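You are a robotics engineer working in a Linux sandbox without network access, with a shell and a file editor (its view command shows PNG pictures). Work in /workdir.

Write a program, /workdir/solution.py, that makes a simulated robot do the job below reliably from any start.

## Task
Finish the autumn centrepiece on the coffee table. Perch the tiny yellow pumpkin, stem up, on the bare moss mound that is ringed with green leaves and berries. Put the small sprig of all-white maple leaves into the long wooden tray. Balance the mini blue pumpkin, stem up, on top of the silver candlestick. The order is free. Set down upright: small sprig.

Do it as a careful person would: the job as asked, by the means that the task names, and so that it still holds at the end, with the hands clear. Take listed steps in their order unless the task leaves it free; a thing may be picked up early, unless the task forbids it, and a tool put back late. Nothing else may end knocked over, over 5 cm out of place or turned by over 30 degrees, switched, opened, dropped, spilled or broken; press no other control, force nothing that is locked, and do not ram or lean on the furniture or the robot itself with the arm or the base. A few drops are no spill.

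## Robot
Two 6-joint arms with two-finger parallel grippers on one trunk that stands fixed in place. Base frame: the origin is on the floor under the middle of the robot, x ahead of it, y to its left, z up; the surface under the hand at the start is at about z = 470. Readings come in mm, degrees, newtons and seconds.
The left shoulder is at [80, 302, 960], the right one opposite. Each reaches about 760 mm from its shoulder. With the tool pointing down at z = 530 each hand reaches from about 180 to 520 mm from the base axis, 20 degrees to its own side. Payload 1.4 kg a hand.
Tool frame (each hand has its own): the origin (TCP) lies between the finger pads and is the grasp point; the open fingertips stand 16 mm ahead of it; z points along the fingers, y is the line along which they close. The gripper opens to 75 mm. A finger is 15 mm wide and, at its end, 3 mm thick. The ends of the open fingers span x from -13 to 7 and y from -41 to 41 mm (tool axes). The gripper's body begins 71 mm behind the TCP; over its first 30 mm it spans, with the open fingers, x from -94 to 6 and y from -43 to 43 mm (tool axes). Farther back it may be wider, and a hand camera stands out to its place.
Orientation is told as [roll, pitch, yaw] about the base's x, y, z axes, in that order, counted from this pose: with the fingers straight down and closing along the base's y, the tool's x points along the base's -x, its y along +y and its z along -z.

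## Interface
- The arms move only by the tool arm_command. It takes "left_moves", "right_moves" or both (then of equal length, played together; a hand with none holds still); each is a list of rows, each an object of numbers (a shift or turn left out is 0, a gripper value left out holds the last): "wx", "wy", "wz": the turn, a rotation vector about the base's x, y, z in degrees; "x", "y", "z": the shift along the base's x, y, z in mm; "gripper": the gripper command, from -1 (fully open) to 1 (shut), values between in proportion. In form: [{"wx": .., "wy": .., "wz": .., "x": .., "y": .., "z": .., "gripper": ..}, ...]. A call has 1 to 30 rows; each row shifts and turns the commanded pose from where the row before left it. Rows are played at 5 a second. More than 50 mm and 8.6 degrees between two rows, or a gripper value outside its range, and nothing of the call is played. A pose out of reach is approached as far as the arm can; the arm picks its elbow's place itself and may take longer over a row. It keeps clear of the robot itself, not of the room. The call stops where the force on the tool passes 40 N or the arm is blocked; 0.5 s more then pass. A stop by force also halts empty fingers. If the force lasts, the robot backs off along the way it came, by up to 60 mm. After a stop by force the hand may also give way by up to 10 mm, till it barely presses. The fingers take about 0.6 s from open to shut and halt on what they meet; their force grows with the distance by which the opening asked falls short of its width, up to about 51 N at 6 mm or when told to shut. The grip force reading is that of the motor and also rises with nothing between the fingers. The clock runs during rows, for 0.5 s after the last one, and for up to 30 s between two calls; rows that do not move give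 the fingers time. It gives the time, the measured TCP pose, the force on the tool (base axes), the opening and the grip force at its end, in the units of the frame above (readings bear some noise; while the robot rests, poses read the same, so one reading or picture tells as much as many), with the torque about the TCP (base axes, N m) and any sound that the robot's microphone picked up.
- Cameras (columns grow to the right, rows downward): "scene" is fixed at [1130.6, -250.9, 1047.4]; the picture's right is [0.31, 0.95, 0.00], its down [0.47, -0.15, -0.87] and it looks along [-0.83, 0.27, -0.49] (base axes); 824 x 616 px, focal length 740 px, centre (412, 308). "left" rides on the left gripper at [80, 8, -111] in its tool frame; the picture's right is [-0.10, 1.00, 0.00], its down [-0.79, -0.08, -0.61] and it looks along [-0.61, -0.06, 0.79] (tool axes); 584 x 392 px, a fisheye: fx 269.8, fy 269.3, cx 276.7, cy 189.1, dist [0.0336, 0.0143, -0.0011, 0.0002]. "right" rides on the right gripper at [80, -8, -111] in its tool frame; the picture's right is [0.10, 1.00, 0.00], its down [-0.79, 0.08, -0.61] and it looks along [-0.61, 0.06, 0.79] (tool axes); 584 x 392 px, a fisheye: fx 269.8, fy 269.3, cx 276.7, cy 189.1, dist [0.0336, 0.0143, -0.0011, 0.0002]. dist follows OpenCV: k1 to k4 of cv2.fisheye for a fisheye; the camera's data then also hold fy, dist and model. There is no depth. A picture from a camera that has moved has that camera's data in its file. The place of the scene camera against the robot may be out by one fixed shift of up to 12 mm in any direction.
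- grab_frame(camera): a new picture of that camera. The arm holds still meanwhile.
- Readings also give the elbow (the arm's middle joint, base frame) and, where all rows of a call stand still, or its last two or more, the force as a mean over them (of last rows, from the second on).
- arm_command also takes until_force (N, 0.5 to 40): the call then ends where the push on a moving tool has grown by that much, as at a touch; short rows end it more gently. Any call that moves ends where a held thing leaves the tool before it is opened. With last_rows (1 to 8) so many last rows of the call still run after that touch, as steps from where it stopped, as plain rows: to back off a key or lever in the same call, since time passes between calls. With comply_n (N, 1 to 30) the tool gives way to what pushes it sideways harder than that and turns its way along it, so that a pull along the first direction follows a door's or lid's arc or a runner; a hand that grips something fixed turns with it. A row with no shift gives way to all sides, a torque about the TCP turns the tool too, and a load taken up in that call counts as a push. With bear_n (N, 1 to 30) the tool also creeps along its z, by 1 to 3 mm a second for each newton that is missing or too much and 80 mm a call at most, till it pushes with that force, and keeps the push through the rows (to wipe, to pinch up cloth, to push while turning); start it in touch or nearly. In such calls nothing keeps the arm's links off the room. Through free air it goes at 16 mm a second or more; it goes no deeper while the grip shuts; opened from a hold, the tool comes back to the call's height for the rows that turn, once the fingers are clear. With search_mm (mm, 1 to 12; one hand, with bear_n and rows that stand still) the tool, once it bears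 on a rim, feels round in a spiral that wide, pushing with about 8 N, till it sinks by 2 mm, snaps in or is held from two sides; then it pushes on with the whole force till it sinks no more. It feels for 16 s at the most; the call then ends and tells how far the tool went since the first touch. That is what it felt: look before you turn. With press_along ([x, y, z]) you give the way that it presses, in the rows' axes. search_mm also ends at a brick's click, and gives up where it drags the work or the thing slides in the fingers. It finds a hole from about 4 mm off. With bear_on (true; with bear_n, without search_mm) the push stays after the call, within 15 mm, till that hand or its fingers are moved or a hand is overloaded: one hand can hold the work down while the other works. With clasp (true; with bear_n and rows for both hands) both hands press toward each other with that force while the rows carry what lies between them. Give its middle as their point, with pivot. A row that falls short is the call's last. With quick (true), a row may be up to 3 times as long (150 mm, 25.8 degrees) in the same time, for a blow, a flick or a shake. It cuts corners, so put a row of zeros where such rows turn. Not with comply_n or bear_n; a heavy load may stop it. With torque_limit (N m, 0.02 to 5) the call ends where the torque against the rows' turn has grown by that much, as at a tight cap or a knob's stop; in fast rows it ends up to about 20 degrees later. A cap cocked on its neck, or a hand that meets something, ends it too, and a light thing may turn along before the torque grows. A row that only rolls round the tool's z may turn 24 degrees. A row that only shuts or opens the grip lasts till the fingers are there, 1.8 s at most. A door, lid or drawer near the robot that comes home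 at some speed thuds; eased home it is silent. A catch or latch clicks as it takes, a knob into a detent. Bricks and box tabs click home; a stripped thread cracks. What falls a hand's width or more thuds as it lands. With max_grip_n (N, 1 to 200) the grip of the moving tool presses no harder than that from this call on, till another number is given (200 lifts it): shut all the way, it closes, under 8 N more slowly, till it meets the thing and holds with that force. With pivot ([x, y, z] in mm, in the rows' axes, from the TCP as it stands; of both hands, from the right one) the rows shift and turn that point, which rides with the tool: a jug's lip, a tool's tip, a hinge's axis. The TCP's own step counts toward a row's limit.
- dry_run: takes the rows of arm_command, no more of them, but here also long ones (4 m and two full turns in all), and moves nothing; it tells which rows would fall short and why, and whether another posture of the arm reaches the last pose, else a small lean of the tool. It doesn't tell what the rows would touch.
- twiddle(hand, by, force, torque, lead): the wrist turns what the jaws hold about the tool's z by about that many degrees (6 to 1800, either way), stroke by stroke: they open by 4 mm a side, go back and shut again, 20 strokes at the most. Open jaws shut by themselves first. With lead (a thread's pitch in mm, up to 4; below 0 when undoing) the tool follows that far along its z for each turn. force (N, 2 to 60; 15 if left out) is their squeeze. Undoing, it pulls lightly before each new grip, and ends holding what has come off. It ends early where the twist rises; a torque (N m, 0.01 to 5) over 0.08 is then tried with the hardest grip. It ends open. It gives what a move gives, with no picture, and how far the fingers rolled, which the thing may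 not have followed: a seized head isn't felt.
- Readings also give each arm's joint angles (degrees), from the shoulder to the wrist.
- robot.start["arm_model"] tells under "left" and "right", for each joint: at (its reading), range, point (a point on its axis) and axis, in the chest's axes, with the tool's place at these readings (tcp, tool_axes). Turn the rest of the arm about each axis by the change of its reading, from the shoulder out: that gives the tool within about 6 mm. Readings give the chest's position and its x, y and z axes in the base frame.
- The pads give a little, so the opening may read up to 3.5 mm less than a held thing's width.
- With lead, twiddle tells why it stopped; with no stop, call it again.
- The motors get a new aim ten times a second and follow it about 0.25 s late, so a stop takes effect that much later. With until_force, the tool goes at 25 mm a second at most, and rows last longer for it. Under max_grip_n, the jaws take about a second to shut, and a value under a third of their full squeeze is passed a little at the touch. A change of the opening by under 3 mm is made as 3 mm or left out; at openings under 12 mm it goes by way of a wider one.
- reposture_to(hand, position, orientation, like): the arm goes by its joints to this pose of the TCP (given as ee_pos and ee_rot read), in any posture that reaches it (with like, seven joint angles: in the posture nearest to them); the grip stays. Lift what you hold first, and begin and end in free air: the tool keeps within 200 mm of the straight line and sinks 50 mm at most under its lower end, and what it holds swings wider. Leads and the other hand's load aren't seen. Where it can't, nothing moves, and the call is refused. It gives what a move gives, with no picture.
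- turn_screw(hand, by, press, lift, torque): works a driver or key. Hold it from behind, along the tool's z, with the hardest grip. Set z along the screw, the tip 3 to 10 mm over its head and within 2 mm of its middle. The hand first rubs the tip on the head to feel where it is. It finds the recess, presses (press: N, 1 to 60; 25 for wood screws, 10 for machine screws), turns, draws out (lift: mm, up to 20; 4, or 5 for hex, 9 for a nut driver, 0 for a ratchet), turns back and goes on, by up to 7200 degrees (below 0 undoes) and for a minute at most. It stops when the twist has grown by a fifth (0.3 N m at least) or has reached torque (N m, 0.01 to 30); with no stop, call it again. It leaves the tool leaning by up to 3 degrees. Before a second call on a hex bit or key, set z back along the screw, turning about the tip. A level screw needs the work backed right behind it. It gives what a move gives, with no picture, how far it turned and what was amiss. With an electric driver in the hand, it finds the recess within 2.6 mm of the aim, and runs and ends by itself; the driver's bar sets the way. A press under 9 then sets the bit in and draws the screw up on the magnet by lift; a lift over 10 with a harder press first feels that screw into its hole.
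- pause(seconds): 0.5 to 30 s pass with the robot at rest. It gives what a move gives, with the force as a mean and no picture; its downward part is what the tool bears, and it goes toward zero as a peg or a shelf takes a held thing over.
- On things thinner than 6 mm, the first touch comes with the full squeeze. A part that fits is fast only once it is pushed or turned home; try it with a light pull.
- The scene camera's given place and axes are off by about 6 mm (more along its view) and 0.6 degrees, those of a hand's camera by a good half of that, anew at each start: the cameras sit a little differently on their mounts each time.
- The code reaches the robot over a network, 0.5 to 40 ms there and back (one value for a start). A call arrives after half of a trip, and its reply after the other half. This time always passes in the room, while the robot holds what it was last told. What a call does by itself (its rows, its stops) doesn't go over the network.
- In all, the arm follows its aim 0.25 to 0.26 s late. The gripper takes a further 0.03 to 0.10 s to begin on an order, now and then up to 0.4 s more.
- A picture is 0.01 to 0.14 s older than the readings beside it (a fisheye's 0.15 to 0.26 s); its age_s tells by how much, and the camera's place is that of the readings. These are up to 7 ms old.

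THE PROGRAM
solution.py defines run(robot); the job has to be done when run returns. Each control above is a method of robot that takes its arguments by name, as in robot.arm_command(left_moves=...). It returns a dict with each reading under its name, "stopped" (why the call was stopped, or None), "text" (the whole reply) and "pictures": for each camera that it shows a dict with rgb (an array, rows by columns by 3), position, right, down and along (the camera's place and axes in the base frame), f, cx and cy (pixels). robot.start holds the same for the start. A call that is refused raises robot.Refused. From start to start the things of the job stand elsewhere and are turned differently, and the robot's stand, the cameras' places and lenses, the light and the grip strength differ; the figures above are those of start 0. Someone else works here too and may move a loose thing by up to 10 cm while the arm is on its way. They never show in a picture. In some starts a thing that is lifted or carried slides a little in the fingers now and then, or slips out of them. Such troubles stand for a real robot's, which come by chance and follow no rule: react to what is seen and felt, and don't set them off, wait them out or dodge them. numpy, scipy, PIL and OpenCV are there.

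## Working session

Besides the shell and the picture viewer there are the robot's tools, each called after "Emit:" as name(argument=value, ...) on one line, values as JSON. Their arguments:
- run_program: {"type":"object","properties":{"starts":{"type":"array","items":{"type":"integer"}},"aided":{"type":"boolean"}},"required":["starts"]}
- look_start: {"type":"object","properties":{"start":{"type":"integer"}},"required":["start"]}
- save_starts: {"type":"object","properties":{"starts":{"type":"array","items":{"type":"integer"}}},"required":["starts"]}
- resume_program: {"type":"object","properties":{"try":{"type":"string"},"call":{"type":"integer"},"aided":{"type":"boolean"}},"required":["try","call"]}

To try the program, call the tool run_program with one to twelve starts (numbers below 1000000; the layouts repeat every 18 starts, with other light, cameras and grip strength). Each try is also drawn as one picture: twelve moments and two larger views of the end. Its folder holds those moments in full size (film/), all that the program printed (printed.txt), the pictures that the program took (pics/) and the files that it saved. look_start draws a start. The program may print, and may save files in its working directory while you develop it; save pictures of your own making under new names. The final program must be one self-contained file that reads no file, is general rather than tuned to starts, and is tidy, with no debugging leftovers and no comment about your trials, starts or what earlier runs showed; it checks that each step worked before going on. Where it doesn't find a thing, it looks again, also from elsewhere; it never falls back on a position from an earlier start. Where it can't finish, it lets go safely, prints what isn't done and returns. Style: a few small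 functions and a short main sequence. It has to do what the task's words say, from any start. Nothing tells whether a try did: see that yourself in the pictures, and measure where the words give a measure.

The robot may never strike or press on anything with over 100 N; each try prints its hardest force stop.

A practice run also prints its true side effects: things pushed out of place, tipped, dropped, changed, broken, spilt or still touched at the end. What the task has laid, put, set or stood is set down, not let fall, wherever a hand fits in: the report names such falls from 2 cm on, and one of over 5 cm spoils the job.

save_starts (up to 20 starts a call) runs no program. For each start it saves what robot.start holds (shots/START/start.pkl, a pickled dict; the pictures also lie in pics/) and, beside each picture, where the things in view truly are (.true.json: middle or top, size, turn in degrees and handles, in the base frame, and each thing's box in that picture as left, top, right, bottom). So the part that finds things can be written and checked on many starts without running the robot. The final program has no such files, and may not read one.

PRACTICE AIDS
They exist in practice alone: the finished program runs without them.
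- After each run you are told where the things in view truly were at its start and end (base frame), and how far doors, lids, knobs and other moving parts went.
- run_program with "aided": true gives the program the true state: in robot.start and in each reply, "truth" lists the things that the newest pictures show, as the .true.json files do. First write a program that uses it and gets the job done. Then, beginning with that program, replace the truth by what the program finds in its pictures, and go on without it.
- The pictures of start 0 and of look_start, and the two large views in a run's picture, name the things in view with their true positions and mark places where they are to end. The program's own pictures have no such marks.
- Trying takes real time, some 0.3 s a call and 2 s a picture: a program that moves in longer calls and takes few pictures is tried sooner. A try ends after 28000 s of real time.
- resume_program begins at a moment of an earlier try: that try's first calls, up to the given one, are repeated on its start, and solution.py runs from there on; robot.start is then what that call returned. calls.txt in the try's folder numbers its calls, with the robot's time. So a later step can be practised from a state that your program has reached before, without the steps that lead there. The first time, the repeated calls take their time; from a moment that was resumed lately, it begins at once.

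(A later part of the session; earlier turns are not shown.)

```bash
cd /workdir && python - <<'E'
import glob,cv2,numpy as np
ims=[]
for d in sorted(glob.glob('/workdir/runs/039_start*')):
    im=cv2.imread(sorted(glob.glob(d+'/film/*'))[-1]);h,w=im.shape[:2]
    im=cv2.resize(((im/255.)**.7*255).astype(np.uint8)[h//4:],(600,336),interpolation=cv2.INTER_AREA)
    cv2.putText(im,d[-6:],(5,20),0,.6,(0,255,255),2);ims.append(im)
cv2.imwrite('/workdir/pics/ends.png',np.vstack([np.hstack(ims[i:i+3]) for i in (0,3)]))
E
cmp solution.py runs/038_start400000/solution.py && cmp solution.py runs/039_start588819/solution.py && echo same; grep -c "Not done" runs/03[89]*/printed.txt | grep -v ":0"; cat runs/03[89]*/printed.txt | sort | uniq -c; grep -n "^import\|^from" solution.py
```

```text
same
      1 Trouble: the blue pumpkin had fallen over and has to be looked at again.
      1 Trouble: the blue pumpkin slipped out of the fingers.
      3 Trouble: the white sprig is not where it should be.
9:from collections import namedtuple
10:from itertools import product
12:import cv2
13:import numpy as np
14:from scipy.ndimage import map_coordinates
15:from scipy.spatial import cKDTree
16:from scipy.spatial.transform import Rotation
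```

View /workdir/pics/ends.png

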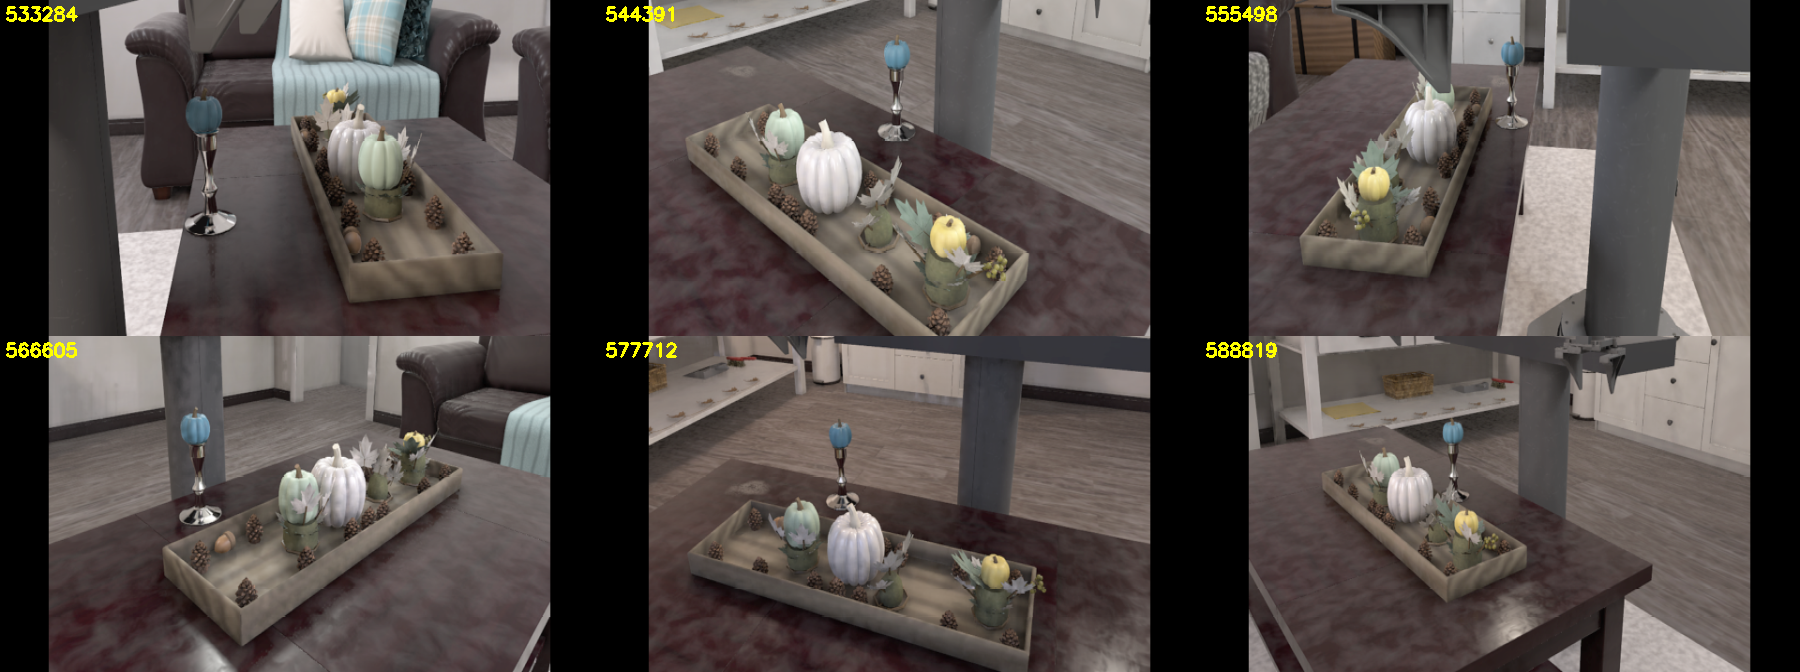

